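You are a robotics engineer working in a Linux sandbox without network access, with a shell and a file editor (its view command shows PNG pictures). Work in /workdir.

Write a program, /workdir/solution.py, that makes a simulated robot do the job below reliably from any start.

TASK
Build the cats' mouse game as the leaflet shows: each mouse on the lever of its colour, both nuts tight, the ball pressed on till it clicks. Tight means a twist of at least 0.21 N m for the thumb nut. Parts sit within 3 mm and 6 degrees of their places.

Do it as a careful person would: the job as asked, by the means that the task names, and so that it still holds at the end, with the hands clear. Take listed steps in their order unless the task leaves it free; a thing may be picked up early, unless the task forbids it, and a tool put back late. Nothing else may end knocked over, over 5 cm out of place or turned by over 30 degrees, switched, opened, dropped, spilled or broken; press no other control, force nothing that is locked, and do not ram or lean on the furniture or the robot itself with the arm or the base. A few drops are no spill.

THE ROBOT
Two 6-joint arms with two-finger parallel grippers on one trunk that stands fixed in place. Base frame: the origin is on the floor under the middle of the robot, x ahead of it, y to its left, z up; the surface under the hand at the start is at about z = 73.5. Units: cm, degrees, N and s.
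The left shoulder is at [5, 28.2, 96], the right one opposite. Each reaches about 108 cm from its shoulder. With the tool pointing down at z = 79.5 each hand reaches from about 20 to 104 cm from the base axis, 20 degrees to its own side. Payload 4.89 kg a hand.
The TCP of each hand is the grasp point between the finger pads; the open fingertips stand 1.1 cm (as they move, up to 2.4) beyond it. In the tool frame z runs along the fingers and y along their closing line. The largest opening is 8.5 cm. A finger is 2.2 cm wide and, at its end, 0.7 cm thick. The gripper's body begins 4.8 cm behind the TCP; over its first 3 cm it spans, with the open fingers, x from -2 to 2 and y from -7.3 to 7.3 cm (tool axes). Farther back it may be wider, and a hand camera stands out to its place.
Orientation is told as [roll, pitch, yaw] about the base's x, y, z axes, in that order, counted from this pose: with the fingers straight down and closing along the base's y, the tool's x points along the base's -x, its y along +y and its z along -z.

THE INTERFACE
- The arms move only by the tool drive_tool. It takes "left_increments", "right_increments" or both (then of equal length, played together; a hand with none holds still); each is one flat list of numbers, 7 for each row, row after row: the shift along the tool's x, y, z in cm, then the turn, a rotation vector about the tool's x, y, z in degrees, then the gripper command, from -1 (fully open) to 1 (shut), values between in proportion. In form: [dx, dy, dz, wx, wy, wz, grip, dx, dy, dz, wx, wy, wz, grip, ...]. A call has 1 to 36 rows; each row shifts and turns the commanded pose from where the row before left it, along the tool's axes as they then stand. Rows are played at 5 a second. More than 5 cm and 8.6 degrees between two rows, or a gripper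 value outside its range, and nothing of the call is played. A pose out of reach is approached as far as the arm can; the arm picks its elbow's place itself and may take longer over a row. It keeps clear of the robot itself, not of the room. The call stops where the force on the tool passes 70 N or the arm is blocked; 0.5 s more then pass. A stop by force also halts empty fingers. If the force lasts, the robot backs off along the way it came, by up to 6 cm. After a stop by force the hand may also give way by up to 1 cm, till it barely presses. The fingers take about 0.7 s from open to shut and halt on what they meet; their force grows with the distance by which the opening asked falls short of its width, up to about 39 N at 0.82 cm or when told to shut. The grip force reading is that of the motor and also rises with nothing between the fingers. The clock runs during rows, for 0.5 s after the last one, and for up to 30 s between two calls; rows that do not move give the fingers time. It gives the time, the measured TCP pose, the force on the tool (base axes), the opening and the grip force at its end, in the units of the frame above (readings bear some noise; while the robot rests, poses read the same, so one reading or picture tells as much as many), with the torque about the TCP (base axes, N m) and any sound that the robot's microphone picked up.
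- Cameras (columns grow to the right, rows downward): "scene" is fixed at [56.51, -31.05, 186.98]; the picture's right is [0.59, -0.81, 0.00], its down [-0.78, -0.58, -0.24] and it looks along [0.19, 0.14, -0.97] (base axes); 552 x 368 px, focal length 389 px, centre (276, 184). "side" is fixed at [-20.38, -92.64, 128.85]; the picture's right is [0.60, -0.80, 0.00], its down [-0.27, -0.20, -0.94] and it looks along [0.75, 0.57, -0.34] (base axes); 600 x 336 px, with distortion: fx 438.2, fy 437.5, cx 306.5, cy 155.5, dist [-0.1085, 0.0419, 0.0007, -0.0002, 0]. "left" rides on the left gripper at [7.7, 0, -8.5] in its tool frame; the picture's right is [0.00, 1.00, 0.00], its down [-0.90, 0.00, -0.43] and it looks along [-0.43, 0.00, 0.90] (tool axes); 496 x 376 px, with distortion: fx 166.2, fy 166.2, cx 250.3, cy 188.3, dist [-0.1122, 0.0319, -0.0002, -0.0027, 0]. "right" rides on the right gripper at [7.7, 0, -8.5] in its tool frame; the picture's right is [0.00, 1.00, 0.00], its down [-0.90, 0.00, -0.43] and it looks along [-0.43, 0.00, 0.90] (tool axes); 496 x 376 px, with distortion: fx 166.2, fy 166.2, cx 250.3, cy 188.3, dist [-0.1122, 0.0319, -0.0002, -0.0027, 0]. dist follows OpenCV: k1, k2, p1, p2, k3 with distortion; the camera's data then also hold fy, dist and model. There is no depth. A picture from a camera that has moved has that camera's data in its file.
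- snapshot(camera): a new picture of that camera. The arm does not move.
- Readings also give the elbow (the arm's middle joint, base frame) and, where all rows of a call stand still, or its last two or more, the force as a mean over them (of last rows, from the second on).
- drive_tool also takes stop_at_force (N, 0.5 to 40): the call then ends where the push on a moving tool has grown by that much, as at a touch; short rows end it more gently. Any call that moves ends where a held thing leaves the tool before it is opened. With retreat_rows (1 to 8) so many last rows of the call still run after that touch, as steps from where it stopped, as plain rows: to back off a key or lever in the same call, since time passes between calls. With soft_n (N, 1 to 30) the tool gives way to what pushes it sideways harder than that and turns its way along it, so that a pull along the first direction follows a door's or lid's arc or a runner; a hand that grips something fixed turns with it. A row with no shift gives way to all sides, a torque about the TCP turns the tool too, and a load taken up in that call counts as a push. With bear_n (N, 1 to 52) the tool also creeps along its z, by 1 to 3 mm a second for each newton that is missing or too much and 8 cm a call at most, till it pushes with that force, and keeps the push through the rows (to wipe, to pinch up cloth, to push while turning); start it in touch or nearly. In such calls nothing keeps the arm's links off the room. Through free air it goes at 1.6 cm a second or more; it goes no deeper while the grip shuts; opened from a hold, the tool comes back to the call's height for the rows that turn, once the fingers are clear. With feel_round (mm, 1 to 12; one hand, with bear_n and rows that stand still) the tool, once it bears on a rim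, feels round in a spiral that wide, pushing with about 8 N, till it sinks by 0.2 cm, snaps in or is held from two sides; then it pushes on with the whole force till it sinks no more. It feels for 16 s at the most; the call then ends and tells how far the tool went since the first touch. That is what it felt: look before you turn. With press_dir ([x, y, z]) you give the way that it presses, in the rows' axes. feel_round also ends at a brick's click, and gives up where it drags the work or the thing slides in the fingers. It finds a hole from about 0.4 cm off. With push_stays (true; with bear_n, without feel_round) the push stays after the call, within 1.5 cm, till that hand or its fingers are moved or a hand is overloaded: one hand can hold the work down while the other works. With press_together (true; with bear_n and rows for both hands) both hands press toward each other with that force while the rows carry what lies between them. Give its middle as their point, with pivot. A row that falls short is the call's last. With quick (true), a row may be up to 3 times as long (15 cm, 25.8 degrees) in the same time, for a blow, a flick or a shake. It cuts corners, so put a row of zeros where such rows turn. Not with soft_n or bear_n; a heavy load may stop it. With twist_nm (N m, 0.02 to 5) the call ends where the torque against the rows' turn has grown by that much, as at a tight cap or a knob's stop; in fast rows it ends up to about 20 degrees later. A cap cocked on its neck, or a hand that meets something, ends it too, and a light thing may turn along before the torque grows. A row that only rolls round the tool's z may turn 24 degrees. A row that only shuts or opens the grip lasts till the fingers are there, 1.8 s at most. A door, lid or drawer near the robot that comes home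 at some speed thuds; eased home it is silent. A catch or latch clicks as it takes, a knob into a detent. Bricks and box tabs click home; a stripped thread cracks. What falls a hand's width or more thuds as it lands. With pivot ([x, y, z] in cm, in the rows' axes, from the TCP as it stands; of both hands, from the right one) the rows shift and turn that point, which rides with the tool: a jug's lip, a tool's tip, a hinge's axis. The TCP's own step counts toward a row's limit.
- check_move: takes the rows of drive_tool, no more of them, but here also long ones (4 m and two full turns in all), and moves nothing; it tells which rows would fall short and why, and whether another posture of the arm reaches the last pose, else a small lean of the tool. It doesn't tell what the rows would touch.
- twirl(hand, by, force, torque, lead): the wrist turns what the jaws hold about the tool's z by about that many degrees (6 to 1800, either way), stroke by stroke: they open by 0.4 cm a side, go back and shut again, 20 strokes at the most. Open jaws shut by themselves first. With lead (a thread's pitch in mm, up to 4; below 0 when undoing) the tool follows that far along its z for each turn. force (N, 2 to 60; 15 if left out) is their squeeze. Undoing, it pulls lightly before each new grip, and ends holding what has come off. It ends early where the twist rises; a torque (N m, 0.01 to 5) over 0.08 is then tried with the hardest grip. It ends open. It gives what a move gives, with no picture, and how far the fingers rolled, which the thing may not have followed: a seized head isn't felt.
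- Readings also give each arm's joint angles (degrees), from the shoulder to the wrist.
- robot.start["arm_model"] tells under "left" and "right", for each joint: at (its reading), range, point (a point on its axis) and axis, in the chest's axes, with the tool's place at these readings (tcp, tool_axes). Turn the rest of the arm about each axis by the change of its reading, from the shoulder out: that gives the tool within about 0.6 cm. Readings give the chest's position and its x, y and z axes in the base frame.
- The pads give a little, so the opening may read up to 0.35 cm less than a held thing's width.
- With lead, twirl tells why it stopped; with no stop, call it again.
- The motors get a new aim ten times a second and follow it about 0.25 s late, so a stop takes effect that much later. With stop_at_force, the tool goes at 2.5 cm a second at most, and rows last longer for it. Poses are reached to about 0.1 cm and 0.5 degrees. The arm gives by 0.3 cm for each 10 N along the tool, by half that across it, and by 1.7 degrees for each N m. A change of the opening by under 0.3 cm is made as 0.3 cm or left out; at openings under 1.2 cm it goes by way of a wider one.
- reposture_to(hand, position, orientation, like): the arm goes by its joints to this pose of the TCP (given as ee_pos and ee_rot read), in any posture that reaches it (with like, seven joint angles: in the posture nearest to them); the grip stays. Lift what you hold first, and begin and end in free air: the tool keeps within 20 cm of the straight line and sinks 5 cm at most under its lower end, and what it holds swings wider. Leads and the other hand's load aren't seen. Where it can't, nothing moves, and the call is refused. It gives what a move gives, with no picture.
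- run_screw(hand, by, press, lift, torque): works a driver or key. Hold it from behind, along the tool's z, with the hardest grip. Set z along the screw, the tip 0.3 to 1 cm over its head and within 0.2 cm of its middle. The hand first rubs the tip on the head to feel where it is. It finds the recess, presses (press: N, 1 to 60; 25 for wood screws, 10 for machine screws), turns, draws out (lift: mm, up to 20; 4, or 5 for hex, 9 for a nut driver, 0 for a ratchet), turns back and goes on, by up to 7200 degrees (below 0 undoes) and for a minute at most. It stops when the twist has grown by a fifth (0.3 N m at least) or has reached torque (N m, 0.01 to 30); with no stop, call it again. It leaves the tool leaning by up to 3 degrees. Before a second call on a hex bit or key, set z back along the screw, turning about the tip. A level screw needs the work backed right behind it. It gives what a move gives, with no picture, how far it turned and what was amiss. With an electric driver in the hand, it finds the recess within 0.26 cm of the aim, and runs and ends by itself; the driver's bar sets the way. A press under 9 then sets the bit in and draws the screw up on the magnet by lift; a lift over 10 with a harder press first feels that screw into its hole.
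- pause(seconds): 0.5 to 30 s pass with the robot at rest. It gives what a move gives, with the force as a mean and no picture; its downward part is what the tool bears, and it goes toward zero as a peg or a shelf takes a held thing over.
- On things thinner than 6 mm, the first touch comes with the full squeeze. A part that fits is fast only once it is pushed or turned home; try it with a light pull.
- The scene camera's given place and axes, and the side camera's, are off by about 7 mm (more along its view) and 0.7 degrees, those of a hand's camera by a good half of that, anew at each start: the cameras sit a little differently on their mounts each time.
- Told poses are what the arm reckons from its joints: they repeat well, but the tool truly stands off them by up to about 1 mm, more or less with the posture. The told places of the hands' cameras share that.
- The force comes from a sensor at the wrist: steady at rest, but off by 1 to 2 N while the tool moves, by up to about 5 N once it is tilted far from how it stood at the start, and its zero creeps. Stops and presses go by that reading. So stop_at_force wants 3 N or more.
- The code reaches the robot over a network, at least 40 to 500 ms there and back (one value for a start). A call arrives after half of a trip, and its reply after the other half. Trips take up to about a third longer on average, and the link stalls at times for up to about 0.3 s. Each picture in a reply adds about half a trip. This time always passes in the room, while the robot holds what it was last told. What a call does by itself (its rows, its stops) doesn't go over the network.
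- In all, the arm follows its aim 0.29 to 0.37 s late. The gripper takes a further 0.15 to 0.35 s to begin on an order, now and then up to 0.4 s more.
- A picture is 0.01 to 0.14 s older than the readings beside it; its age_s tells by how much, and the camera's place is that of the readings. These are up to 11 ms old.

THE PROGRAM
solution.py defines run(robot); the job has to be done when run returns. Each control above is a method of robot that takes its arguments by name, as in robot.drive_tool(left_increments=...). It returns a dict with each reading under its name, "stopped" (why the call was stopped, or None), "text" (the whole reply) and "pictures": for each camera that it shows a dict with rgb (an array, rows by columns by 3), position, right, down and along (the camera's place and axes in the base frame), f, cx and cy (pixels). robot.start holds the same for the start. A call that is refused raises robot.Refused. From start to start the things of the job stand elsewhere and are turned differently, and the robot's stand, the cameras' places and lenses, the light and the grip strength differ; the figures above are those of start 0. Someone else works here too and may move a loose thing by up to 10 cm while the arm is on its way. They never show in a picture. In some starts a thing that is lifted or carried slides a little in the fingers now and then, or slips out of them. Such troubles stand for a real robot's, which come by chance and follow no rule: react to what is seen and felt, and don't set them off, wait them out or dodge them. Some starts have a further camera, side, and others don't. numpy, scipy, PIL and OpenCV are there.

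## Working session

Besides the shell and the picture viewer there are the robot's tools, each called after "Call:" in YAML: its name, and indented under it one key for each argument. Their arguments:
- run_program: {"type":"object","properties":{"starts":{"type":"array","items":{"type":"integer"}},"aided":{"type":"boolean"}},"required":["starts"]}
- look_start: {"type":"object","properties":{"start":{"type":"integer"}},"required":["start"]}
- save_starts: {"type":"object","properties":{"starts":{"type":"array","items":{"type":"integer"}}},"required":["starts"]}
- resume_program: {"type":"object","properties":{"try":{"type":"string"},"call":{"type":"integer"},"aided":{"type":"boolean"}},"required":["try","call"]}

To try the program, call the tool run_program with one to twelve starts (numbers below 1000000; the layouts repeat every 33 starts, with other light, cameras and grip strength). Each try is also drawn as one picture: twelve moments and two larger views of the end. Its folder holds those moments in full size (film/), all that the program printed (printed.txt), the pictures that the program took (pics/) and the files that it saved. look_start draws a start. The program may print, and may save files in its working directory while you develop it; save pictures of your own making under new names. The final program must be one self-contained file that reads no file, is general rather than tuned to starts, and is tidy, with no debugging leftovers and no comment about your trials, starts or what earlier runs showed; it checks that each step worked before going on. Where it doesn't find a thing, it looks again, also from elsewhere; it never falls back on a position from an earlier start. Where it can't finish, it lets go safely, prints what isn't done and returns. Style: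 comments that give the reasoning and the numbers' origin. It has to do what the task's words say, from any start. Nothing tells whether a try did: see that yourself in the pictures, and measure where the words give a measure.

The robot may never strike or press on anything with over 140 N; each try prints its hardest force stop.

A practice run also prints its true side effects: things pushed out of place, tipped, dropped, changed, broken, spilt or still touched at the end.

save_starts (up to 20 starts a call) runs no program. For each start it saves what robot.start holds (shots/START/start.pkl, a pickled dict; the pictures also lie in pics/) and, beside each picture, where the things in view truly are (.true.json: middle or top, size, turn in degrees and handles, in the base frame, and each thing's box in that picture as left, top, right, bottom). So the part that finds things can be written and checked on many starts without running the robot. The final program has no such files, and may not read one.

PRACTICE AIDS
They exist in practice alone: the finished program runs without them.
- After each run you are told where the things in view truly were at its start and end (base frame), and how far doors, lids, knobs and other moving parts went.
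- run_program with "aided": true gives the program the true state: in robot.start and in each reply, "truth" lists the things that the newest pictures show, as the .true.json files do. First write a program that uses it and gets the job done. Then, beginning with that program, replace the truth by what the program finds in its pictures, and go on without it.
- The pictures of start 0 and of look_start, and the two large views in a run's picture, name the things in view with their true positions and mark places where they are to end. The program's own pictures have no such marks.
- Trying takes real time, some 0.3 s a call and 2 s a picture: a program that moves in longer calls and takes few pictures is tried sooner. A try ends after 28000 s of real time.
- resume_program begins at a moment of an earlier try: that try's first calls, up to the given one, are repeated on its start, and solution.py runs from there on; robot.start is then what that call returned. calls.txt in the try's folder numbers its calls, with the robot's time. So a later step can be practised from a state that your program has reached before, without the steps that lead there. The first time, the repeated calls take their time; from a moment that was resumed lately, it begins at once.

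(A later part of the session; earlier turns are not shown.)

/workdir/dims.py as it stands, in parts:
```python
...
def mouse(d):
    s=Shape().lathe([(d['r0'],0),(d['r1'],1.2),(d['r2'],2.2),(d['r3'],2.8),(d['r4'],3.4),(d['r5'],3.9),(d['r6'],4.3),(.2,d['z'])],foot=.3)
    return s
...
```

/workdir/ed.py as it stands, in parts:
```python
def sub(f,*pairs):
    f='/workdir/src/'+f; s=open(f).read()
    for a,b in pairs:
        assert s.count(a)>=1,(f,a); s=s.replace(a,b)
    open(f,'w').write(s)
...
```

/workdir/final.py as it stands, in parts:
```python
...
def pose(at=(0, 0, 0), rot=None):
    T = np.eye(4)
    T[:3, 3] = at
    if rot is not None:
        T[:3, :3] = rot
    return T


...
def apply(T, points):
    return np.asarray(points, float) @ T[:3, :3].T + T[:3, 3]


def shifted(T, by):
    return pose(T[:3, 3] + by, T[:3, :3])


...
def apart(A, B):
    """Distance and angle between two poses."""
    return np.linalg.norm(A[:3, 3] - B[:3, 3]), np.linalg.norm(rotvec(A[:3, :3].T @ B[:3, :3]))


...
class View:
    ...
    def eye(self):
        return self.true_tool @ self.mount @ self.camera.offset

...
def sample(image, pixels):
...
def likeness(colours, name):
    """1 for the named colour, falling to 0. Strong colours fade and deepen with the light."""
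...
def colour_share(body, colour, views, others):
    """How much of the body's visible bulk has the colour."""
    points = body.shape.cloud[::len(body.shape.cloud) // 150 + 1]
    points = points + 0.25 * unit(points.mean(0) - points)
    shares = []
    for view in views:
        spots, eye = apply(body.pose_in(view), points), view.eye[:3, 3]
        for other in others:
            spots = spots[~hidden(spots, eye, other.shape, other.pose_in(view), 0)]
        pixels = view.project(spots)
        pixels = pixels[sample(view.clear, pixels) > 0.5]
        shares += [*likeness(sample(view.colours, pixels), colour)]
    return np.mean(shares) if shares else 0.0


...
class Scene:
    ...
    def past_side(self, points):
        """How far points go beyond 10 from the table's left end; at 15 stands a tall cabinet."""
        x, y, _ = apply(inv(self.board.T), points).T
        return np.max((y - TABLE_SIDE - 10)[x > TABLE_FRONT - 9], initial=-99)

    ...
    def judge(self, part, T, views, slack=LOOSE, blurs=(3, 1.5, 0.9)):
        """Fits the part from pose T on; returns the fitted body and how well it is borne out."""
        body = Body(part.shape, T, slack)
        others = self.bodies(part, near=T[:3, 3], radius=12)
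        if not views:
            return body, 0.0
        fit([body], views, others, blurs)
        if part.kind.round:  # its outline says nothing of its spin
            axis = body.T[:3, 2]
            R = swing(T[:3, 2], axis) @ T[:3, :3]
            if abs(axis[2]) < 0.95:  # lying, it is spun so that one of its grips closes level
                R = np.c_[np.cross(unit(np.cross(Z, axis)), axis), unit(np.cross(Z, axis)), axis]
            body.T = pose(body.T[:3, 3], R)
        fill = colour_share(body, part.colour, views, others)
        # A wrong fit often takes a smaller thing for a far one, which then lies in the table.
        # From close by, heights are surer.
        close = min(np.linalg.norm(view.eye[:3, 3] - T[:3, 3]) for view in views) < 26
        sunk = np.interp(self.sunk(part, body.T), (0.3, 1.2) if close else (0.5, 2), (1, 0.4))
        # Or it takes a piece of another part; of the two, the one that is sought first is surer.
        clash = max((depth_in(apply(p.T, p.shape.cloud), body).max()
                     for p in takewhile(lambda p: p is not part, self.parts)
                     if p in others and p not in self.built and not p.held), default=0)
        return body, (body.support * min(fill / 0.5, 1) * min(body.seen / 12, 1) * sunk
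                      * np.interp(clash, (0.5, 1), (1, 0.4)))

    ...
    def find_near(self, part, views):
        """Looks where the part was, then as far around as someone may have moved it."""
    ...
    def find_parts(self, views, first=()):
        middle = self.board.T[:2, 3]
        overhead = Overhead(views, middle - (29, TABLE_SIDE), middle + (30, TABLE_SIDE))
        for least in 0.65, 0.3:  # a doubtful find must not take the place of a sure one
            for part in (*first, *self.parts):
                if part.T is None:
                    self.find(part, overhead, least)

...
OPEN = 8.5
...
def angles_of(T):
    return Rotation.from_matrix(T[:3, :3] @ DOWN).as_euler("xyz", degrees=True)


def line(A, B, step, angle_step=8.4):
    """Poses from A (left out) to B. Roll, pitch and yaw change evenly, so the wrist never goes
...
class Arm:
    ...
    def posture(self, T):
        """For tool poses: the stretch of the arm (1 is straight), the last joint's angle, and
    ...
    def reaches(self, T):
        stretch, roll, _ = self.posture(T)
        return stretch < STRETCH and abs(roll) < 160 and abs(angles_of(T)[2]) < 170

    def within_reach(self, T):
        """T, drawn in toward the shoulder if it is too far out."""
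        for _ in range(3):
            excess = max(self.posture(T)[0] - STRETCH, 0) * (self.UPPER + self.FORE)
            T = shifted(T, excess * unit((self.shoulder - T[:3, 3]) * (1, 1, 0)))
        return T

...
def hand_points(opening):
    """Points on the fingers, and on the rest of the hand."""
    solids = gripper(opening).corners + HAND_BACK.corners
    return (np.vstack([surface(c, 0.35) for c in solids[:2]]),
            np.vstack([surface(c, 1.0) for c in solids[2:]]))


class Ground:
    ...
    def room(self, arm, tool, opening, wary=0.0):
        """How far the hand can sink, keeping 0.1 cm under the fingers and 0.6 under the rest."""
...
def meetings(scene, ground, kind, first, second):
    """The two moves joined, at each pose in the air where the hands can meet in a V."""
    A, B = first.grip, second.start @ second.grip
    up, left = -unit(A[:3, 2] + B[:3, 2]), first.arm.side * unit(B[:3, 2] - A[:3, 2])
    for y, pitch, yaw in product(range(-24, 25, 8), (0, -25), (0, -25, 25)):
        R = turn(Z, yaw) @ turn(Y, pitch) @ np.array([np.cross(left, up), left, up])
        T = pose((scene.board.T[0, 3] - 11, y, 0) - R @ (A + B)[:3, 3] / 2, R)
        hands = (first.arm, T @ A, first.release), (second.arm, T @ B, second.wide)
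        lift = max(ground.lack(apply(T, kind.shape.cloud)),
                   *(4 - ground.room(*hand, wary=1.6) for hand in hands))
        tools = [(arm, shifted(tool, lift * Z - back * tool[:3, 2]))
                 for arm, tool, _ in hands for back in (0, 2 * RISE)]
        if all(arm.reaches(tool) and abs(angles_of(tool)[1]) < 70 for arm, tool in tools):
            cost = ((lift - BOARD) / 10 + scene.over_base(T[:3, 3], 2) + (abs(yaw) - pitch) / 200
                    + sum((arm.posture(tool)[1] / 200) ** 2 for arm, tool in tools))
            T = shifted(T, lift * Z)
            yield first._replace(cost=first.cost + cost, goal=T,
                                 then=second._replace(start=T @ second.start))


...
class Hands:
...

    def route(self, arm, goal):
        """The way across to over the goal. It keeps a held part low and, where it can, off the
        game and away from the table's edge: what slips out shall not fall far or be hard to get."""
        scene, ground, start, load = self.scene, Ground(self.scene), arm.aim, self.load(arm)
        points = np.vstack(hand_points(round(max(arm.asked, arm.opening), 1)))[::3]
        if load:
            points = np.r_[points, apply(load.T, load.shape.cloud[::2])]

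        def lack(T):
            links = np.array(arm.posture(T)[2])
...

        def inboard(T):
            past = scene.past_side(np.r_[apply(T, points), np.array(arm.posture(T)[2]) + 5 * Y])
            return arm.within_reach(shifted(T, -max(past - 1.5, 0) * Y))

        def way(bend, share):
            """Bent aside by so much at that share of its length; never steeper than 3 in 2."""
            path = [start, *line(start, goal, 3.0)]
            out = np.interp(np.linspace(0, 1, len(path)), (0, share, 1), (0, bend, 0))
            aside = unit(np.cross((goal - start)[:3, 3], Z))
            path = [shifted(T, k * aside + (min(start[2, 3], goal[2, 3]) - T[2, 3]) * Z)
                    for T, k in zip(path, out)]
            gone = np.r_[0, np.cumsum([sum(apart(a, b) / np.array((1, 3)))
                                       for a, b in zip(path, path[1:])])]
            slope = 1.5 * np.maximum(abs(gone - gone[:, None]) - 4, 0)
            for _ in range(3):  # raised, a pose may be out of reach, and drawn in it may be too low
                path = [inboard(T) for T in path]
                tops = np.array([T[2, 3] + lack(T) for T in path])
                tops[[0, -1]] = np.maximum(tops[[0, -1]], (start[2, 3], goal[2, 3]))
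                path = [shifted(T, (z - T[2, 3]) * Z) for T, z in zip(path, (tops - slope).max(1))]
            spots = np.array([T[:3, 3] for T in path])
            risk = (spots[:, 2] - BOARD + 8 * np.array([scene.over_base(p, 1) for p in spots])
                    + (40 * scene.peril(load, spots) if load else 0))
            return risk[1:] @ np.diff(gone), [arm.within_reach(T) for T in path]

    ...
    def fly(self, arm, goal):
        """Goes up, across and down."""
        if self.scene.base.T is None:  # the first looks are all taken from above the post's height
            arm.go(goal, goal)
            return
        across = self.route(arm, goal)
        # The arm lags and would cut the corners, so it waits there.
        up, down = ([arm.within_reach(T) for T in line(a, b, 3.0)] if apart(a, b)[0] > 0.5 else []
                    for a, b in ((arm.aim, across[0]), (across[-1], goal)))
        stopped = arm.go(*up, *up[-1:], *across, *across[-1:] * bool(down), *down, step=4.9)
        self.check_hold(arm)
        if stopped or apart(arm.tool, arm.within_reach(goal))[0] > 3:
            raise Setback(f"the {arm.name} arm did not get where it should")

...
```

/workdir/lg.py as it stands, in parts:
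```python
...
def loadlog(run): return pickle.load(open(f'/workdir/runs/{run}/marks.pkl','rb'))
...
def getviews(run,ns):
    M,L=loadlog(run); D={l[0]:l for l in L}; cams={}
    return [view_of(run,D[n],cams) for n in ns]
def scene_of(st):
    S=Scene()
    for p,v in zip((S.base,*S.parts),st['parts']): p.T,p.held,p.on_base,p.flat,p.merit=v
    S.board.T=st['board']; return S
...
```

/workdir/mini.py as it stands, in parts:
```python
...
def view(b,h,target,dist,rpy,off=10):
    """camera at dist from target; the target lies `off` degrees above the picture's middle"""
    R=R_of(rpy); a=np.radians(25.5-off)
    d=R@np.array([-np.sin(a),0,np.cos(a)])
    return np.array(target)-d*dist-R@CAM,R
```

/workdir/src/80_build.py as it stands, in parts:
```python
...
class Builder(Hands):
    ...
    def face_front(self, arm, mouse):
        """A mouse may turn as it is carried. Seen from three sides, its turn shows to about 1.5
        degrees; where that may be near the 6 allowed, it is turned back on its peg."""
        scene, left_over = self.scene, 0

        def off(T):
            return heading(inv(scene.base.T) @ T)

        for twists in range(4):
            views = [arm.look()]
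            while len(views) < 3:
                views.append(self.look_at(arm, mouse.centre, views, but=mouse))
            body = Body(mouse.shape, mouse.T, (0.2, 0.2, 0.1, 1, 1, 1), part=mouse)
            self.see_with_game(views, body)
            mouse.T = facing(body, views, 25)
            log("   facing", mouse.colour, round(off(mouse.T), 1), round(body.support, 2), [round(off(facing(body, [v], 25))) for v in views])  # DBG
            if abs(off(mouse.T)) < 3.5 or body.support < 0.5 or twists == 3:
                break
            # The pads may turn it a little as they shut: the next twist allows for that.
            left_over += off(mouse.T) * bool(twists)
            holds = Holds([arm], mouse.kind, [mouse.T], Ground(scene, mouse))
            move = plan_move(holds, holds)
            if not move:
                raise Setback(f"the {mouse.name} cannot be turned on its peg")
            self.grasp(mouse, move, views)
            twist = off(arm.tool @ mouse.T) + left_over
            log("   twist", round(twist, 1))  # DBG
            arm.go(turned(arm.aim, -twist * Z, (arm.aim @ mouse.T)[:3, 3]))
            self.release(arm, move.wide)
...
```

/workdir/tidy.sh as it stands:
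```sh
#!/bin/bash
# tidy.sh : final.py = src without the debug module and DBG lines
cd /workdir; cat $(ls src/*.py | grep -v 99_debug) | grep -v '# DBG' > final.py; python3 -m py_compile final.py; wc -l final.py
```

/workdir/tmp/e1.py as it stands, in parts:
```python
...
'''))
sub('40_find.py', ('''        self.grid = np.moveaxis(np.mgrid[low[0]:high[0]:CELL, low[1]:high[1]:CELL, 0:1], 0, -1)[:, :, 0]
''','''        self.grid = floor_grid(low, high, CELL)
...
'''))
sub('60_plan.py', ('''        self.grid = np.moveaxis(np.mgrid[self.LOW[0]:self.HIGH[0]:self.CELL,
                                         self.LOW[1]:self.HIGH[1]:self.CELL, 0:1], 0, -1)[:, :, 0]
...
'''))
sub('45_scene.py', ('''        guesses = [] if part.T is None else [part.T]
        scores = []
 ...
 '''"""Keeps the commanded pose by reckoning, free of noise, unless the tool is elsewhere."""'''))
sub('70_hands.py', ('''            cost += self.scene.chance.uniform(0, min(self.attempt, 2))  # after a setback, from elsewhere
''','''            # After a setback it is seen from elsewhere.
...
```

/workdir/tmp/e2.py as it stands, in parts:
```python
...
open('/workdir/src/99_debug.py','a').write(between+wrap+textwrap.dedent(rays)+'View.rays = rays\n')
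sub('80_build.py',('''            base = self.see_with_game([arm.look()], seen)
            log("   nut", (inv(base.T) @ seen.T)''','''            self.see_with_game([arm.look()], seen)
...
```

```bash
cd /workdir && cat > tmp/e3.py <<'EOF'
import sys; sys.path.insert(0,'/workdir')
from ed import sub, cut
sub('40_find.py',('''    """How much of the body's visible bulk has the colour."""
''','''    """How much of the body's visible bulk has the colour. The shaded side of a part is far off
    its colour, so the view that shows it best counts for half."""
'''),('''        shares += [*likeness(sample(view.colours, pixels), colour)]
    return np.mean(shares) if shares else 0.0
''','''        if len(pixels) > 10:
            shares.append(likeness(sample(view.colours, pixels), colour))
    return (np.concatenate(shares).mean() + max(map(np.mean, shares))) / 2 if shares else 0.0
'''))
sub('60_plan.py',('''        if all(arm.reaches(tool) and abs(angles_of(tool)[1]) < 70 for arm, tool in tools):
''','''        if all(arm.reaches(tool) and abs(angles_of(tool)[1]) < 70 and ground.room(arm, tool, 0) > 0
               for arm, tool in tools):
'''))
sub('70_hands.py',('''    def route(self, arm, goal):
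''','''    def inboard(self, arm, T):
        """Tool pose T, drawn in if it is out of reach or brings the arm near the cabinet."""
        hand, links = apply(T, hand_points(OPEN)[1]), np.array(arm.posture(T)[2])
        past = self.scene.past_side(np.r_[hand, links + 5 * Y])
        return arm.within_reach(shifted(T, -max(past - 0.5, 0) * Y))

    def route(self, arm, goal):
'''),('''        def inboard(T):
            past = scene.past_side(np.r_[apply(T, points), np.array(arm.posture(T)[2]) + 5 * Y])
            return arm.within_reach(shifted(T, -max(past - 1.5, 0) * Y))

''',''),('path = [inboard(T) for T in path]','path = [self.inboard(arm, T) for T in path]'),
('''        up, down = ([arm.within_reach(T) for T in line(a, b, 3.0)] if apart(a, b)[0] > 0.5 else []
''','''        up, down = ([self.inboard(arm, T) for T in line(a, b, 3.0)] if apart(a, b)[0] > 0.5 else []
'''))
sub('80_build.py',('for twists in range(4):','for twists in range(6):'),('''< 3.5 or body.support < 0.5 or twists == 3:''','''< 4 or body.support < 0.5 or twists == 5:'''),
('''            # The pads may turn it a little as they shut: the next twist allows for that.
            left_over += off(mouse.T) * bool(twists)
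''','''            # The pads turn it by some degrees as they shut, in part alike each time.
            left_over += 0.6 * off(mouse.T) * bool(twists)
'''))
EOF
python3 tmp/e3.py && ./build.sh && ./tidy.sh && awk 'length>100' final.py; cat > tmp/v4.py <<'EOF'
import sys,glob,re,time; sys.path.insert(0,'/workdir')
from lg import *
for run in sys.argv[1:]:
    M,L=loadlog(run); n0=min(M); st=M[n0]; t=time.time()
    ns=[l[0] for l in L if l[1]=='snapshot' and l[0]<=n0][-20:]
    V=getviews(run,ns)
    for v in V: v.camera.error=st['arms'][v.hand=='right'][2].copy()
    ref=scene_of(st); S=scene_of(st)
    for p in S.parts: p.T=None
    S.find_parts(V); out=[]
    for p in S.parts:
        same=[q for q in ref.parts if q.name==p.name]
        if p.T is None: out.append(f'{p.name} MISSING'); continue
        d=min([np.linalg.norm(p.centre-q.centre) for q in same if q.T is not None],default=99)
        if d>0.6: out.append(f'{p.name} {p.centre} m{p.merit:.2f} was {[(q.centre,round(q.merit,2)) if q.T is not None else None for q in same]}')
    print(run,f'{time.time()-t:.0f}s','min merit',round(min(p.merit for p in S.parts),2),round(min(p.merit for p in ref.parts),2),*out,flush=True)
EOF
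(OMP_NUM_THREADS=1 timeout 500 python3 tmp/v4.py $(cd runs; ls -d 051_*) > tmp/v4a.txt 2>&1 &) ; OMP_NUM_THREADS=1 timeout 500 python3 tmp/v4.py $(cd runs; for d in 03[0-9]_* 04[0-4]_*; do [ -f $d/views/3.png -o -f $d/views/2.png ] && echo $d; done | tail -12); cat tmp/v4a.txt
```

```text
2395 final.py
038_start89 33s min merit 0.73 0.63
038_start90 34s min merit 0.75 0.74
038_start92 34s min merit 0.66 0.71
038_start93 34s min merit 0.18 0.47 brass nut [64.13 30.51 73.98] m0.68 was [(array([ 78.59, -39.  ,  75.12]), np.float64(0.92)), (array([87.09, 37.78, 74.52]), np.float64(0.47))] yellow mouse MISSING
040_start70 32s min merit 0.71 0.71
040_start88 33s min merit 0.76 0.76
040_start91 33s min merit 0.74 0.79
040_start94 37s min merit 0.6 0.63
040_start95 33s min merit 0.77 0.77
040_start96 33s min merit 0.72 0.64
040_start97 34s min merit 0.13 0.43 brass nut [69.21 24.95 75.2 ] m0.71 was [(array([ 77.23, -38.53,  75.14]), np.float64(0.92)), (array([87.68, 55.37, 74.23]), np.float64(0.43))] yellow mouse MISSING
040_start98 33s min merit 0.74 0.74
051_start100 34s min merit 0.7 0.68
051_start101 33s min merit 0.76 0.72
051_start102 33s min merit 0.7 0.62
051_start103 32s min merit 0.73 0.73
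051_start104 33s min merit 0.75 0.66
051_start105 33s min merit 0.75 0.75
051_start106 32s min merit 0.78 0.78
051_start107 34s min merit 0.64 0.6 blue mouse [78.18  6.32 76.  ] m0.72 was [(array([78.15,  6.26, 76.65]), np.float64(0.74))]
051_start108 33s min merit 0.67 0.63
051_start99 35s min merit 0.57 0.49
```

```bash
cd /workdir && cat > tmp/e4.py <<'EOF'
import sys; sys.path.insert(0,'/workdir')
from ed import sub, cut
sub('40_find.py',('''    """How much of the body's visible bulk has the colour. The shaded side of a part is far off
    its colour, so the view that shows it best counts for half."""
''','''    """How much of the body's visible bulk has the colour: in all views, and in the best one."""
'''),('''        if len(pixels) > 10:
            shares.append(likeness(sample(view.colours, pixels), colour))
    return (np.concatenate(shares).mean() + max(map(np.mean, shares))) / 2 if shares else 0.0
''','''        if len(pixels) > 5:
            shares.append(likeness(sample(view.colours, pixels), colour))
    return (np.concatenate(shares).mean(), max(map(np.mean, shares))) if shares else (0.0, 0.0)
'''))
sub('45_scene.py',('''        fill = colour_share(body, part.colour, views, others)
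        body.fill = fill  # DBG
        # A wrong fit often takes a smaller thing for a far one, which then lies in the table.
        # From close by, heights are surer.
        close = min(np.linalg.norm(view.eye[:3, 3] - T[:3, 3]) for view in views) < 26
''','''        # From close by, edges and heights are surer, so a shaded side's wrong colour counts less.
        close = min(np.linalg.norm(view.eye[:3, 3] - T[:3, 3]) for view in views) < 26
        fill = np.mean(colour_share(body, part.colour, views, others)[:1 + close])
        body.fill = fill  # DBG
        # A wrong fit often takes a smaller thing for a far one, which then lies in the table.
'''))
EOF
python3 tmp/e4.py && ./build.sh && ./tidy.sh && awk 'length>100' final.py; cat > tmp/v5.py <<'EOF'
import sys,glob,re; sys.path.insert(0,'/workdir')
from lg import *
run='051_start104'
for ns in (624,626),(658,660),(692,694):
    V=getviews(run,ns); S=scene_of(V[0].state); ym=S.parts[17]; ym.T=pose((87.0,33.1,73.5))
    print(S.find_near(ym,V),ym.merit)
EOF
python3 tmp/v5.py; (OMP_NUM_THREADS=1 python3 tmp/v4.py 038_start93 051_start107 > tmp/v4a.txt 2>&1 &) ; OMP_NUM_THREADS=1 python3 tmp/v4.py 040_start97 051_start99; sleep 3; cat tmp/v4a.txt
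```

```text
2394 final.py
True 0.5244008264435597
True 0.5052309389977017
True 0.5366917527502437
040_start97 36s min merit 0.45 0.43
051_start99 35s min merit 0.45 0.49
038_start93 37s min merit 0.44 0.47
051_start107 35s min merit 0.6 0.6 blue mouse [78.18  6.32 76.  ] m0.72 was [(array([78.15,  6.26, 76.65]), np.float64(0.74))]
```

```bash
cd /workdir && ls runs/051_start104 | head; grep -n -i "block\|leant" runs/051_start104/calls.txt | cut -c1-200 | head -5; sed -n '1105,1110p' runs/051_start104/calls.txt | cut -c1-200; cp final.py solution.py; cp -r src tmp/src_i; cp final.py tmp/final_i.py; df -h /workdir | tail -1; du -sh runs
```

```text
calls.txt
film
film.png
log.txt
marks.pkl
pics
printed.txt
solution.py
views
1105 2811.1 s snapshot
1106 2812.4 s drive_tool
1107 2885.4 s twirl
1108 2887.1 s drive_tool
1109 2889.4 s drive_tool
1110 2891.2 s drive_tool
/dev/vda        252G  7.7G   74G  10% /
5.9G	runs
```

Call:
run_program:
  starts: [109,110,111,112,113,114,115,116,117,118,119,120]

```text
start 109: the program ran to its end; ended at 1587 s after 627 calls; force stops 0; side effects: none; picture: runs/052_start109/film.png
truly, at the start (base frame, cm): beech base middle [88.7, -18.0, 83.8], turned -90.0 degrees; red lever middle [91.0, 13.8, 75.7], turned -90.0 degrees; red mouse middle [64.1, -43.0, 75.7], turned -118.0 degrees; yellow lever middle [91.0, 6.3, 75.7], turned -90.0 degrees; yellow mouse middle [74.3, 16.1, 76.6], turned -163.0 degrees; green lever middle [91.0, -42.3, 75.7], turned -90.0 degrees; green mouse middle [78.2, -48.3, 76.6], turned -90.0 degrees; blue lever middle [91.0, -49.8, 75.7], turned -90.0 degrees; blue mouse middle [79.2, 17.9, 76.6], turned -14.0 degrees; keeper bar middle [78.8, 24.8, 75.0], turned -10.0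 degrees; back wall middle [91.1, -60.6, 77.1], turned -165.0 degrees; side block middle [60.8, 1.0, 74.7], turned -13.0 degrees; side block middle [63.8, 12.8, 76.2], turned 176.0 degrees; cheese lid middle [72.1, -18.6, 75.0], turned -90.0 degrees; beige sisal drum middle [71.0, 8.0, 76.4], turned -90.0 degrees; teal sisal drum middle [63.4, -20.7, 75.5], turned 157.0 degrees
truly, at the end (base frame, cm): beech base middle [81.7, -18.0, 83.8], turned -90.0 degrees; red lever middle [80.0, -6.0, 78.6], turned -90.0 degrees; red mouse middle [86.2, -6.1, 80.7], turned -91.0 degrees; yellow lever middle [80.0, -11.1, 78.6], turned -90.0 degrees; yellow mouse middle [86.2, -11.1, 80.7], turned -90.0 degrees; green lever middle [80.1, -16.0, 78.6], turned -90.0 degrees; green mouse middle [86.3, -16.1, 80.7], turned -90.0 degrees; blue lever middle [80.1, -21.0, 78.6], turned -90.0 degrees; blue mouse middle [86.2, -21.0, 80.7], turned -89.0 degrees; keeper bar middle [78.7, -13.4, 79.7], turned -90.0 degrees; back wall middle [90.3, -13.6, 78.6], turned -90.0 degrees; side block middle [86.2, -24.8, 78.6], turned 90.0 degrees; side block middle [86.3, -2.2, 78.6], turned -90.0 degrees; cheese lid middle [86.2, -13.5, 82.0], turned -90.0 degrees; beige sisal drum middle [79.6, -32.0, 85.9], turned -105.0 degrees; teal sisal drum middle [79.7, -32.0, 81.9], turned 157.0 degrees
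Setback: the yellow lever is not where it was.
The game is built.

start 110: the program ran to its end; ended at 1792 s after 625 calls; force stops 0; side effects: none; picture: runs/052_start110/film.png
truly, at the start (base frame, cm): beech base middle [88.7, -13.0, 83.8], turned -90.0 degrees; red lever middle [91.0, 18.8, 75.7], turned -90.0 degrees; red mouse middle [78.3, -33.7, 76.6], turned 8.0 degrees; yellow lever middle [91.0, 11.3, 75.7], turned -90.0 degrees; yellow mouse middle [80.7, 34.4, 75.7], turned -147.0 degrees; green lever middle [91.0, -37.3, 75.7], turned -90.0 degrees; green mouse middle [76.3, -46.5, 76.6], turned -121.0 degrees; blue lever middle [91.0, -44.8, 75.7], turned -90.0 degrees; blue mouse middle [64.6, 25.3, 75.7], turned 130.0 degrees; keeper bar middle [88.0, 26.5, 75.0], turned 0.0 degrees; back wall middle [88.0, -52.5, 77.1], turned 0.0 degrees; side block middle [64.0, -12.9, 76.7], turned 61.0 degrees; side block middle [63.9, 4.5, 76.2], turned -11.0 degrees; cheese lid middle [72.1, -13.6, 75.0], turned -90.0 degrees; beige sisal drum middle [71.0, 13.0, 76.4], turned -90.0 degrees; teal sisal drum middle [71.0, -39.0, 76.4], turned -90.0 degrees
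truly, at the end (base frame, cm): beech base middle [80.6, -13.2, 83.8], turned -90.0 degrees; red lever middle [78.9, -1.2, 78.6], turned -90.0 degrees; red mouse middle [85.0, -1.2, 80.7], turned -90.0 degrees; yellow lever middle [78.9, -6.1, 78.6], turned -90.0 degrees; yellow mouse middle [85.1, -6.1, 80.7], turned -90.0 degrees; green lever middle [78.9, -11.3, 78.6], turned -90.0 degrees; green mouse middle [85.1, -11.3, 80.7], turned -90.0 degrees; blue lever middle [78.9, -16.2, 78.6], turned -90.0 degrees; blue mouse middle [85.2, -16.1, 80.7], turned -90.0 degrees; keeper bar middle [77.6, -8.7, 79.7], turned -90.0 degrees; back wall middle [89.1, -8.7, 78.6], turned 90.0 degrees; side block middle [85.1, -20.0, 78.6], turned 90.0 degrees; side block middle [85.1, 2.6, 78.6], turned -90.0 degrees; cheese lid middle [85.1, -8.6, 82.0], turned -90.0 degrees; beige sisal drum middle [78.7, -27.2, 85.9], turned -134.0 degrees; teal sisal drum middle [78.5, -27.2, 81.9], turned -75.0 degrees
The game is built.

start 111: the program ran to its end; ended at 2325 s after 861 calls; force stops 0; side effects: none; picture: runs/052_start111/film.png
truly, at the start (base frame, cm): beech base middle [93.7, 2.0, 83.8], turned -90.0 degrees; red lever middle [96.0, 33.8, 75.7], turned -90.0 degrees; red mouse middle [84.3, -19.8, 76.6], turned 124.0 degrees; yellow lever middle [96.0, 26.3, 75.7], turned -90.0 degrees; yellow mouse middle [78.0, 37.3, 76.6], turned -146.0 degrees; green lever middle [96.0, -22.3, 75.7], turned -90.0 degrees; green mouse middle [74.8, -40.8, 76.6], turned 0.0 degrees; blue lever middle [97.7, -28.4, 75.7], turned -92.0 degrees; blue mouse middle [70.2, 27.7, 75.7], turned -53.0 degrees; keeper bar middle [93.8, 46.4, 75.0], turned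 -7.0 degrees; back wall middle [93.0, -37.5, 77.1], turned 0.0 degrees; side block middle [69.1, 19.4, 76.2], turned -161.0 degrees; side block middle [79.4, 19.8, 77.1], turned 0.0 degrees; cheese lid middle [77.1, 1.4, 75.0], turned -90.0 degrees; beige sisal drum middle [76.0, 28.0, 76.4], turned -90.0 degrees; teal sisal drum middle [68.5, -15.3, 75.5], turned 91.0 degrees
truly, at the end (base frame, cm): beech base middle [79.6, 1.7, 83.8], turned -91.0 degrees; red lever middle [78.0, 13.7, 78.6], turned -92.0 degrees; red mouse middle [84.1, 13.5, 80.7], turned -86.0 degrees; yellow lever middle [78.0, 8.6, 78.6], turned -91.0 degrees; yellow mouse middle [84.2, 8.6, 80.7], turned -86.0 degrees; green lever middle [78.0, 3.7, 78.6], turned -90.0 degrees; green mouse middle [84.2, 3.6, 80.7], turned -91.0 degrees; blue lever middle [77.9, -1.3, 78.6], turned -91.0 degrees; blue mouse middle [84.1, -1.3, 80.7], turned -90.0 degrees; keeper bar middle [76.7, 6.2, 79.7], turned -91.0 degrees; back wall middle [88.2, 6.2, 78.6], turned 89.0 degrees; side block middle [84.3, 17.4, 78.6], turned 89.0 degrees; side block middle [84.0, -5.1, 78.6], turned -91.0 degrees; cheese lid middle [84.2, 6.1, 82.0], turned -90.0 degrees; beige sisal drum middle [77.5, -12.3, 85.9], turned -106.0 degrees; teal sisal drum middle [77.4, -12.2, 81.9], turned 74.0 degrees
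Setback: the yellow mouse was not found.
The game is built.

start 112: the program ran to its end; ended at 1658 s after 654 calls; force stops 0; side effects: none; picture: runs/052_start112/film.png
truly, at the start (base frame, cm): beech base middle [88.7, -13.0, 83.8], turned -90.0 degrees; red lever middle [91.0, 18.8, 75.7], turned -90.0 degrees; red mouse middle [79.5, -37.5, 76.6], turned 144.0 degrees; yellow lever middle [91.0, 11.3, 75.7], turned -90.0 degrees; yellow mouse middle [66.6, 37.6, 75.7], turned 10.0 degrees; green lever middle [91.0, -37.3, 75.7], turned -90.0 degrees; green mouse middle [81.9, -47.3, 76.6], turned -137.0 degrees; blue lever middle [97.6, -45.3, 75.7], turned 98.0 degrees; blue mouse middle [64.5, 16.1, 75.7], turned -49.0 degrees; keeper bar middle [88.0, 26.5, 75.0], turned 0.0 degrees; back wall middle [88.0, -52.5, 77.1], turned 0.0 degrees; side block middle [68.9, 4.8, 77.1], turned 0.0 degrees; side block middle [74.4, 4.8, 77.1], turned 0.0 degrees; cheese lid middle [72.1, -13.6, 75.0], turned -90.0 degrees; beige sisal drum middle [71.0, 13.0, 76.4], turned -90.0 degrees; teal sisal drum middle [63.7, -24.7, 75.5], turned 40.0 degrees
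truly, at the end (base frame, cm): beech base middle [80.6, -13.2, 83.8], turned -90.0 degrees; red lever middle [79.0, -1.2, 78.6], turned -91.0 degrees; red mouse middle [85.2, -1.3, 80.7], turned -91.0 degrees; yellow lever middle [79.0, -6.1, 78.6], turned -90.0 degrees; yellow mouse middle [85.2, -6.1, 80.7], turned -88.0 degrees; green lever middle [78.9, -11.2, 78.6], turned -90.0 degrees; green mouse middle [85.1, -11.2, 80.7], turned -87.0 degrees; blue lever middle [79.0, -16.2, 78.6], turned -90.0 degrees; blue mouse middle [85.2, -16.2, 80.7], turned -90.0 degrees; keeper bar middle [77.6, -8.7, 79.7], turned -90.0 degrees; back wall middle [89.3, -8.6, 78.6], turned 90.0 degrees; side block middle [85.1, 2.7, 78.6], turned -90.0 degrees; side block middle [85.2, -20.0, 78.6], turned 89.0 degrees; cheese lid middle [85.2, -8.7, 82.0], turned -90.0 degrees; beige sisal drum middle [78.7, -27.2, 77.9], turned -46.0 degrees; teal sisal drum middle [78.6, -27.1, 81.9], turned 54.0 degrees
The game is built.

start 113: the program ran to its end; ended at 1675 s after 664 calls; force stops 0; side effects: none; picture: runs/052_start113/film.png
truly, at the start (base frame, cm): beech base middle [93.7, -8.0, 83.8], turned -90.0 degrees; red lever middle [96.0, 23.8, 75.7], turned -90.0 degrees; red mouse middle [68.2, -21.9, 75.7], turned -7.0 degrees; yellow lever middle [96.0, 16.3, 75.7], turned -90.0 degrees; yellow mouse middle [68.9, 16.7, 75.7], turned 147.0 degrees; green lever middle [96.0, -32.3, 75.7], turned -90.0 degrees; green mouse middle [67.9, -39.9, 74.8], turned 89.0 degrees; blue lever middle [96.0, -39.8, 75.7], turned -90.0 degrees; blue mouse middle [83.2, 16.3, 76.6], turned -90.0 degrees; keeper bar middle [93.3, 36.8, 75.0], turned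 -21.0 degrees; back wall middle [103.4, -46.3, 77.1], turned 7.0 degrees; side block middle [69.0, -6.9, 76.7], turned -129.0 degrees; side block middle [79.4, 9.8, 77.1], turned 0.0 degrees; cheese lid middle [77.1, -8.6, 75.0], turned -90.0 degrees; beige sisal drum middle [75.8, 43.9, 75.5], turned 83.0 degrees; teal sisal drum middle [68.7, -48.6, 75.5], turned -15.0 degrees
truly, at the end (base frame, cm): beech base middle [78.0, -8.2, 83.7], turned -90.0 degrees; red lever middle [76.4, 3.8, 78.5], turned -90.0 degrees; red mouse middle [82.5, 3.8, 80.7], turned -91.0 degrees; yellow lever middle [76.4, -1.2, 78.5], turned -90.0 degrees; yellow mouse middle [82.7, -1.3, 80.7], turned -91.0 degrees; green lever middle [76.4, -6.2, 78.5], turned -90.0 degrees; green mouse middle [82.6, -6.2, 80.7], turned -90.0 degrees; blue lever middle [76.4, -11.2, 78.5], turned -90.0 degrees; blue mouse middle [82.6, -11.2, 80.7], turned -88.0 degrees; keeper bar middle [75.2, -3.7, 79.6], turned -90.0 degrees; back wall middle [86.7, -3.7, 78.7], turned 90.0 degrees; side block middle [82.7, -15.0, 78.6], turned 89.0 degrees; side block middle [82.5, 7.5, 78.6], turned -91.0 degrees; cheese lid middle [82.6, -3.7, 82.0], turned -90.0 degrees; beige sisal drum middle [75.9, -22.2, 85.8], turned 69.0 degrees; teal sisal drum middle [76.0, -22.2, 81.8], turned 0.0 degrees
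The game is built.

start 114: the program ran to its end; ended at 2033 s after 806 calls; force stops 0; side effects: none; picture: runs/052_start114/film.png
truly, at the start (base frame, cm): beech base middle [88.7, -8.0, 83.8], turned -90.0 degrees; red lever middle [91.0, 23.8, 75.7], turned -90.0 degrees; red mouse middle [64.4, -17.2, 75.7], turned -14.0 degrees; yellow lever middle [91.0, 16.3, 75.7], turned -90.0 degrees; yellow mouse middle [88.9, 41.1, 74.8], turned 5.0 degrees; green lever middle [91.0, -32.3, 75.7], turned -90.0 degrees; green mouse middle [76.7, -40.3, 76.6], turned -171.0 degrees; blue lever middle [91.0, -39.8, 75.7], turned -90.0 degrees; blue mouse middle [79.5, 23.9, 76.6], turned 58.0 degrees; keeper bar middle [88.0, 31.5, 75.0], turned 0.0 degrees; back wall middle [96.4, -48.3, 77.1], turned -13.0 degrees; side block middle [63.6, 35.7, 76.2], turned -37.0 degrees; side block middle [74.4, 9.8, 77.1], turned 0.0 degrees; cheese lid middle [72.1, -8.6, 75.0], turned -90.0 degrees; beige sisal drum middle [71.0, 18.0, 76.4], turned -90.0 degrees; teal sisal drum middle [64.2, -26.1, 76.0], turned 144.0 degrees
truly, at the end (base frame, cm): beech base middle [78.4, -8.0, 83.8], turned -90.0 degrees; red lever middle [76.8, 3.9, 78.6], turned -90.0 degrees; red mouse middle [83.0, 3.9, 80.7], turned -84.0 degrees; yellow lever middle [76.7, -1.0, 78.6], turned -90.0 degrees; yellow mouse middle [82.9, -1.0, 80.7], turned -92.0 degrees; green lever middle [76.8, -5.9, 78.6], turned -90.0 degrees; green mouse middle [83.0, -6.0, 80.7], turned -90.0 degrees; blue lever middle [76.7, -11.0, 78.6], turned -90.0 degrees; blue mouse middle [82.9, -11.0, 80.7], turned -91.0 degrees; keeper bar middle [75.4, -3.4, 79.7], turned -90.0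 degrees; back wall middle [87.0, -3.5, 78.6], turned 89.0 degrees; side block middle [83.1, 7.7, 78.6], turned -91.0 degrees; side block middle [82.8, -14.9, 78.6], turned -91.0 degrees; cheese lid middle [83.0, -3.4, 82.0], turned -90.0 degrees; beige sisal drum middle [76.2, -22.0, 85.9], turned -120.0 degrees; teal sisal drum middle [76.2, -22.0, 81.9], turned 74.0 degrees
Setback: the teal drum could not be set down.
Setback: the green lever is not in the fingers.
Setback: the brass nut has slid too far in the fingers.
The game is built.

start 115: the program ran to its end; ended at 1905 s after 670 calls; force stops 0; side effects: none; picture: runs/052_start115/film.png
truly, at the start (base frame, cm): beech base middle [88.7, 2.0, 83.8], turned -90.0 degrees; red lever middle [91.0, 33.8, 75.7], turned -90.0 degrees; red mouse middle [62.2, -43.2, 75.7], turned 11.0 degrees; yellow lever middle [91.0, 26.3, 75.7], turned -90.0 degrees; yellow mouse middle [72.5, 43.3, 76.6], turned 81.0 degrees; green lever middle [91.0, -22.3, 75.7], turned -90.0 degrees; green mouse middle [64.3, -32.4, 75.7], turned 179.0 degrees; blue lever middle [91.0, -29.8, 75.7], turned -90.0 degrees; blue mouse middle [86.0, 54.2, 75.7], turned -106.0 degrees; keeper bar middle [88.0, 41.5, 75.0], turned 0.0 degrees; back wall middle [88.0, -37.5, 77.1], turned 0.0 degrees; side block middle [63.2, 19.7, 76.2], turned -21.0 degrees; side block middle [64.2, 1.1, 76.8], turned 61.0 degrees; cheese lid middle [72.1, 1.4, 75.0], turned -90.0 degrees; beige sisal drum middle [71.0, 28.0, 76.4], turned -90.0 degrees; teal sisal drum middle [63.8, -13.7, 75.5], turned 159.0 degrees
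truly, at the end (base frame, cm): beech base middle [79.8, 1.9, 83.8], turned -90.0 degrees; red lever middle [78.1, 13.9, 78.6], turned -90.0 degrees; red mouse middle [84.3, 13.9, 80.7], turned -89.0 degrees; yellow lever middle [78.1, 9.0, 78.6], turned -90.0 degrees; yellow mouse middle [84.3, 9.0, 80.7], turned -90.0 degrees; green lever middle [78.1, 3.9, 78.6], turned -91.0 degrees; green mouse middle [84.3, 3.8, 80.7], turned -90.0 degrees; blue lever middle [78.1, -1.0, 78.6], turned -90.0 degrees; blue mouse middle [84.3, -0.9, 80.7], turned -89.0 degrees; keeper bar middle [76.7, 6.4, 79.7], turned -90.0 degrees; back wall middle [88.4, 6.4, 78.6], turned 90.0 degrees; side block middle [84.2, 17.7, 78.6], turned -90.0 degrees; side block middle [84.3, -4.9, 78.6], turned -90.0 degrees; cheese lid middle [84.3, 6.5, 82.0], turned -89.0 degrees; beige sisal drum middle [77.9, -12.1, 85.9], turned -120.0 degrees; teal sisal drum middle [77.9, -12.1, 81.9], turned 144.0 degrees
Setback: the blue lever is not in the fingers.
The game is built.

start 116: the program ran to its end; ended at 1814 s after 697 calls; force stops 0; side effects: none; picture: runs/052_start116/film.png
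truly, at the start (base frame, cm): beech base middle [93.7, -18.0, 83.8], turned -90.0 degrees; red lever middle [96.0, 13.8, 75.7], turned -90.0 degrees; red mouse middle [69.1, -30.8, 75.7], turned -152.0 degrees; yellow lever middle [96.0, 6.3, 75.7], turned -90.0 degrees; yellow mouse middle [75.3, 24.2, 76.6], turned 11.0 degrees; green lever middle [93.7, -41.9, 75.7], turned -108.0 degrees; green mouse middle [69.7, -50.5, 75.7], turned -20.0 degrees; blue lever middle [96.0, -49.8, 75.7], turned -90.0 degrees; blue mouse middle [83.2, 6.3, 76.6], turned -90.0 degrees; keeper bar middle [93.0, 21.5, 75.0], turned 0.0 degrees; back wall middle [95.0, -56.1, 77.1], turned 10.0 degrees; side block middle [73.9, -0.2, 77.1], turned 0.0 degrees; side block middle [68.5, -13.7, 76.2], turned -44.0 degrees; cheese lid middle [77.1, -18.6, 75.0], turned -90.0 degrees; beige sisal drum middle [72.8, 35.2, 75.5], turned 156.0 degrees; teal sisal drum middle [69.4, -42.0, 76.0], turned 126.0 degrees
truly, at the end (base frame, cm): beech base middle [81.7, -18.3, 83.8], turned -90.0 degrees; red lever middle [80.1, -6.3, 78.6], turned -90.0 degrees; red mouse middle [86.3, -6.4, 80.7], turned -91.0 degrees; yellow lever middle [80.1, -11.2, 78.6], turned -90.0 degrees; yellow mouse middle [86.3, -11.2, 80.7], turned -89.0 degrees; green lever middle [80.0, -16.2, 78.6], turned -90.0 degrees; green mouse middle [86.2, -16.3, 80.7], turned -90.0 degrees; blue lever middle [80.0, -21.3, 78.6], turned -90.0 degrees; blue mouse middle [86.2, -21.2, 80.7], turned -89.0 degrees; keeper bar middle [78.7, -13.8, 79.7], turned -90.0 degrees; back wall middle [90.3, -13.8, 78.6], turned 90.0 degrees; side block middle [86.2, -25.0, 78.6], turned 90.0 degrees; side block middle [86.3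, -2.4, 78.6], turned -90.0 degrees; cheese lid middle [86.2, -13.7, 82.0], turned -90.0 degrees; beige sisal drum middle [79.7, -32.3, 85.9], turned 95.0 degrees; teal sisal drum middle [79.7, -32.2, 81.9], turned 112.0 degrees
The game is built.

start 117: the program ran to its end; ended at 2078 s after 782 calls; force stops 0; side effects: none; picture: runs/052_start117/film.png
truly, at the start (base frame, cm): beech base middle [88.7, -13.0, 83.8], turned -90.0 degrees; red lever middle [89.4, 31.5, 75.7], turned 90.0 degrees; red mouse middle [63.8, -20.8, 75.7], turned -157.0 degrees; yellow lever middle [91.0, 11.3, 75.7], turned -90.0 degrees; yellow mouse middle [78.0, 34.8, 75.4], turned 178.0 degrees; green lever middle [91.0, -37.3, 75.7], turned -90.0 degrees; green mouse middle [73.2, -47.2, 76.6], turned 78.0 degrees; blue lever middle [91.0, -44.8, 75.7], turned -90.0 degrees; blue mouse middle [70.6, 36.1, 74.8], turned -174.0 degrees; keeper bar middle [88.0, 26.5, 75.0], turned 0.0 degrees; back wall middle [88.0, -52.5, 77.1], turned 0.0 degrees; side block middle [62.7, 7.2, 76.2], turned 163.0 degrees; side block middle [62.2, -4.9, 76.2], turned -171.0 degrees; cheese lid middle [72.1, -13.6, 75.0], turned -90.0 degrees; beige sisal drum middle [71.0, 13.0, 76.4], turned -90.0 degrees; teal sisal drum middle [71.0, -39.0, 76.4], turned -90.0 degrees
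truly, at the end (base frame, cm): beech base middle [80.5, -13.0, 83.8], turned -90.0 degrees; red lever middle [78.7, -1.0, 78.6], turned -90.0 degrees; red mouse middle [84.9, -1.1, 80.7], turned -92.0 degrees; yellow lever middle [78.8, -6.0, 78.6], turned -90.0 degrees; yellow mouse middle [84.9, -6.1, 80.7], turned -90.0 degrees; green lever middle [78.8, -11.0, 78.6], turned -90.0 degrees; green mouse middle [85.0, -11.1, 80.7], turned -87.0 degrees; blue lever middle [78.8, -16.1, 78.6], turned -90.0 degrees; blue mouse middle [84.9, -16.0, 80.7], turned -90.0 degrees; keeper bar middle [77.5, -8.6, 79.7], turned -90.0 degrees; back wall middle [89.0, -8.5, 78.6], turned -90.0 degrees; side block middle [84.9, 2.8, 78.6], turned 93.0 degrees; side block middle [84.9, -19.8, 78.6], turned -90.0 degrees; cheese lid middle [84.9, -8.6, 82.0], turned -90.0 degrees; beige sisal drum middle [78.5, -27.0, 77.9], turned -105.0 degrees; teal sisal drum middle [78.5, -27.0, 81.9], turned -77.0 degrees
Setback: the red lever is not in the fingers.
Setback: the white wall is not in the fingers.
The game is built.

start 118: the program ran to its end; ended at 1925 s after 718 calls; force stops 0; side effects: none; picture: runs/052_start118/film.png
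truly, at the start (base frame, cm): beech base middle [88.7, -8.0, 83.8], turned -90.0 degrees; red lever middle [91.0, 23.8, 75.7], turned -90.0 degrees; red mouse middle [69.1, -32.6, 76.6], turned -76.0 degrees; yellow lever middle [91.0, 16.3, 75.7], turned -90.0 degrees; yellow mouse middle [76.3, 36.4, 76.6], turned 130.0 degrees; green lever middle [91.0, -32.3, 75.7], turned -90.0 degrees; green mouse middle [75.6, -49.1, 76.6], turned -121.0 degrees; blue lever middle [91.0, -39.8, 75.7], turned -90.0 degrees; blue mouse middle [84.3, 36.5, 76.6], turned 5.0 degrees; keeper bar middle [88.0, 31.5, 75.0], turned 0.0 degrees; back wall middle [92.6, -49.9, 77.1], turned -23.0 degrees; side block middle [63.5, -12.1, 76.2], turned -45.0 degrees; side block middle [63.7, -3.8, 76.2], turned 144.0 degrees; cheese lid middle [72.1, -8.6, 75.0], turned -90.0 degrees; beige sisal drum middle [71.0, 18.0, 76.4], turned -90.0 degrees; teal sisal drum middle [62.9, -22.5, 75.5], turned -71.0 degrees
truly, at the end (base frame, cm): beech base middle [78.2, -8.0, 83.8], turned -90.0 degrees; red lever middle [76.6, 4.0, 78.6], turned -90.0 degrees; red mouse middle [82.7, 3.9, 80.7], turned -89.0 degrees; yellow lever middle [76.5, -1.0, 78.6], turned -90.0 degrees; yellow mouse middle [82.7, -1.0, 80.7], turned -90.0 degrees; green lever middle [76.5, -6.0, 78.6], turned -89.0 degrees; green mouse middle [82.7, -5.9, 80.7], turned -89.0 degrees; blue lever middle [76.5, -10.9, 78.6], turned -90.0 degrees; blue mouse middle [82.7, -10.9, 80.7], turned -90.0 degrees; keeper bar middle [75.2, -3.5, 79.7], turned -90.0 degrees; back wall middle [86.8, -3.5, 78.6], turned 90.0 degrees; side block middle [82.7, -14.8, 78.6], turned 90.0 degrees; side block middle [82.8, 7.7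, 78.6], turned 90.0 degrees; cheese lid middle [82.7, -3.4, 82.0], turned -90.0 degrees; beige sisal drum middle [76.1, -22.0, 85.9], turned -120.0 degrees; teal sisal drum middle [76.1, -22.0, 81.9], turned -71.0 degrees
Setback: the cheese lid is not where it was.
Setback: the red mouse is not in the fingers.
The game is built.

start 119: the program ran to its end; ended at 1740 s after 629 calls; force stops 0; side effects: none; picture: runs/052_start119/film.png
truly, at the start (base frame, cm): beech base middle [88.7, -18.0, 83.8], turned -90.0 degrees; red lever middle [91.0, 13.8, 75.7], turned -90.0 degrees; red mouse middle [62.6, -28.5, 74.8], turned 96.0 degrees; yellow lever middle [91.0, 6.3, 75.7], turned -90.0 degrees; yellow mouse middle [78.7, 14.9, 76.6], turned 156.0 degrees; green lever middle [91.0, -42.3, 75.7], turned -90.0 degrees; green mouse middle [74.3, -52.4, 76.6], turned 147.0 degrees; blue lever middle [91.0, -49.8, 75.7], turned -90.0 degrees; blue mouse middle [81.3, 32.2, 75.7], turned 128.0 degrees; keeper bar middle [88.0, 21.5, 75.0], turned 0.0 degrees; back wall middle [88.0, -57.5, 77.1], turned 0.0 degrees; side block middle [64.4, -17.2, 76.8], turned 105.0 degrees; side block middle [62.9, -2.9, 76.2], turned -18.0 degrees; cheese lid middle [72.1, -18.6, 75.0], turned -90.0 degrees; beige sisal drum middle [71.0, 8.0, 76.4], turned -90.0 degrees; teal sisal drum middle [63.1, -36.6, 75.5], turned -74.0 degrees
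truly, at the end (base frame, cm): beech base middle [81.8, -18.2, 83.8], turned -90.0 degrees; red lever middle [80.1, -6.2, 78.6], turned -90.0 degrees; red mouse middle [86.3, -6.2, 80.7], turned -91.0 degrees; yellow lever middle [80.1, -11.1, 78.6], turned -90.0 degrees; yellow mouse middle [86.2, -11.1, 80.7], turned -91.0 degrees; green lever middle [80.1, -16.2, 78.6], turned -91.0 degrees; green mouse middle [86.3, -16.3, 80.7], turned -89.0 degrees; blue lever middle [80.0, -21.2, 78.6], turned -90.0 degrees; blue mouse middle [86.2, -21.3, 80.7], turned -91.0 degrees; keeper bar middle [78.8, -13.6, 79.7], turned -90.0 degrees; back wall middle [90.4, -13.8, 78.6], turned 90.0 degrees; side block middle [86.3, -25.0, 78.6], turned -90.0 degrees; side block middle [86.3, -2.3, 78.6], turned 90.0 degrees; cheese lid middle [86.3, -13.6, 82.0], turned -90.0 degrees; beige sisal drum middle [79.8, -32.2, 85.9], turned -120.0 degrees; teal sisal drum middle [79.8, -32.2, 81.9], turned -59.0 degrees
The game is built.

start 120: the program ran to its end; ended at 1968 s after 708 calls; force stops 0; side effects: none; picture: runs/052_start120/film.png
truly, at the start (base frame, cm): beech base middle [88.7, -8.0, 83.8], turned -90.0 degrees; red lever middle [91.0, 23.8, 75.7], turned -90.0 degrees; red mouse middle [62.7, -51.2, 75.7], turned 47.0 degrees; yellow lever middle [78.7, 43.7, 74.8], turned -104.0 degrees; yellow mouse middle [78.2, 22.3, 76.6], turned -90.0 degrees; green lever middle [91.0, -32.3, 75.7], turned -90.0 degrees; green mouse middle [76.7, -41.0, 76.6], turned -102.0 degrees; blue lever middle [93.5, -41.2, 75.7], turned -107.0 degrees; blue mouse middle [90.8, 40.0, 75.7], turned 178.0 degrees; keeper bar middle [86.7, 33.4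, 75.0], turned -179.0 degrees; back wall middle [88.1, -49.4, 77.1], turned -178.0 degrees; side block middle [62.8, -2.6, 76.2], turned 161.0 degrees; side block middle [62.6, 9.8, 76.2], turned 10.0 degrees; cheese lid middle [72.1, -8.6, 75.0], turned -90.0 degrees; beige sisal drum middle [71.0, 18.0, 76.4], turned -90.0 degrees; teal sisal drum middle [71.0, -34.0, 76.4], turned -90.0 degrees
truly, at the end (base frame, cm): beech base middle [78.0, -8.7, 83.8], turned -90.0 degrees; red lever middle [76.3, 3.3, 78.6], turned -90.0 degrees; red mouse middle [82.5, 3.3, 80.7], turned -90.0 degrees; yellow lever middle [76.3, -1.7, 78.6], turned -90.0 degrees; yellow mouse middle [82.5, -1.7, 80.7], turned -88.0 degrees; green lever middle [76.3, -6.6, 78.6], turned -89.0 degrees; green mouse middle [82.4, -6.5, 80.7], turned -89.0 degrees; blue lever middle [76.4, -11.7, 78.6], turned -89.0 degrees; blue mouse middle [82.6, -11.5, 80.7], turned -89.0 degrees; keeper bar middle [75.0, -4.2, 79.7], turned 90.0 degrees; back wall middle [86.6, -4.1, 78.6], turned -90.0 degrees; side block middle [82.6, -15.5, 78.6], turned -90.0 degrees; side block middle [82.4, 7.1, 78.6], turned -90.0 degrees; cheese lid middle [82.6, -4.2, 82.0], turned 90.0 degrees; beige sisal drum middle [76.2, -22.7, 85.9], turned -134.0 degrees; teal sisal drum middle [76.1, -22.7, 81.9], turned -96.0 degrees
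Setback: the cheese lid is not in the fingers.
Setback: the teal drum does not go in.
The game is built.
```

```bash
cd /workdir; cmp solution.py tmp/final_i.py; ls runs/052_start114 runs/052_start114/film; ls runs/052_start114/pics | head -5; ls runs/052_start114/pics | wc -l; cat runs/052_start114/pics/$(ls runs/052_start114/pics | grep json | sed -n 30p)
```

```text
runs/052_start114:
calls.txt
film
film.png
pics
printed.txt
solution.py

runs/052_start114/film:
00_0s.png
01_53s.png
02_120s.png
03_196s.png
04_322s.png
05_456s.png
06_708s.png
07_931s.png
08_1155s.png
09_1464s.png
10_1712s.png
11_2033s.png
000_left.json
000_left.png
000_right.json
000_right.png
000_scene.json
518
{"position": [54.84, -26.0, 89.11], "right": [0.0007, 1.0, -0.0062], "down": [0.8108, 0.003, 0.5855], "along": [0.5855, -0.0054, -0.8107], "f": 166.2, "cx": 250.3, "cy": 188.3, "fy": 166.2, "dist": [-0.1122, 0.0319, -0.0002, -0.0027, 0], "model": "radial", "age_s": 0.079}
```

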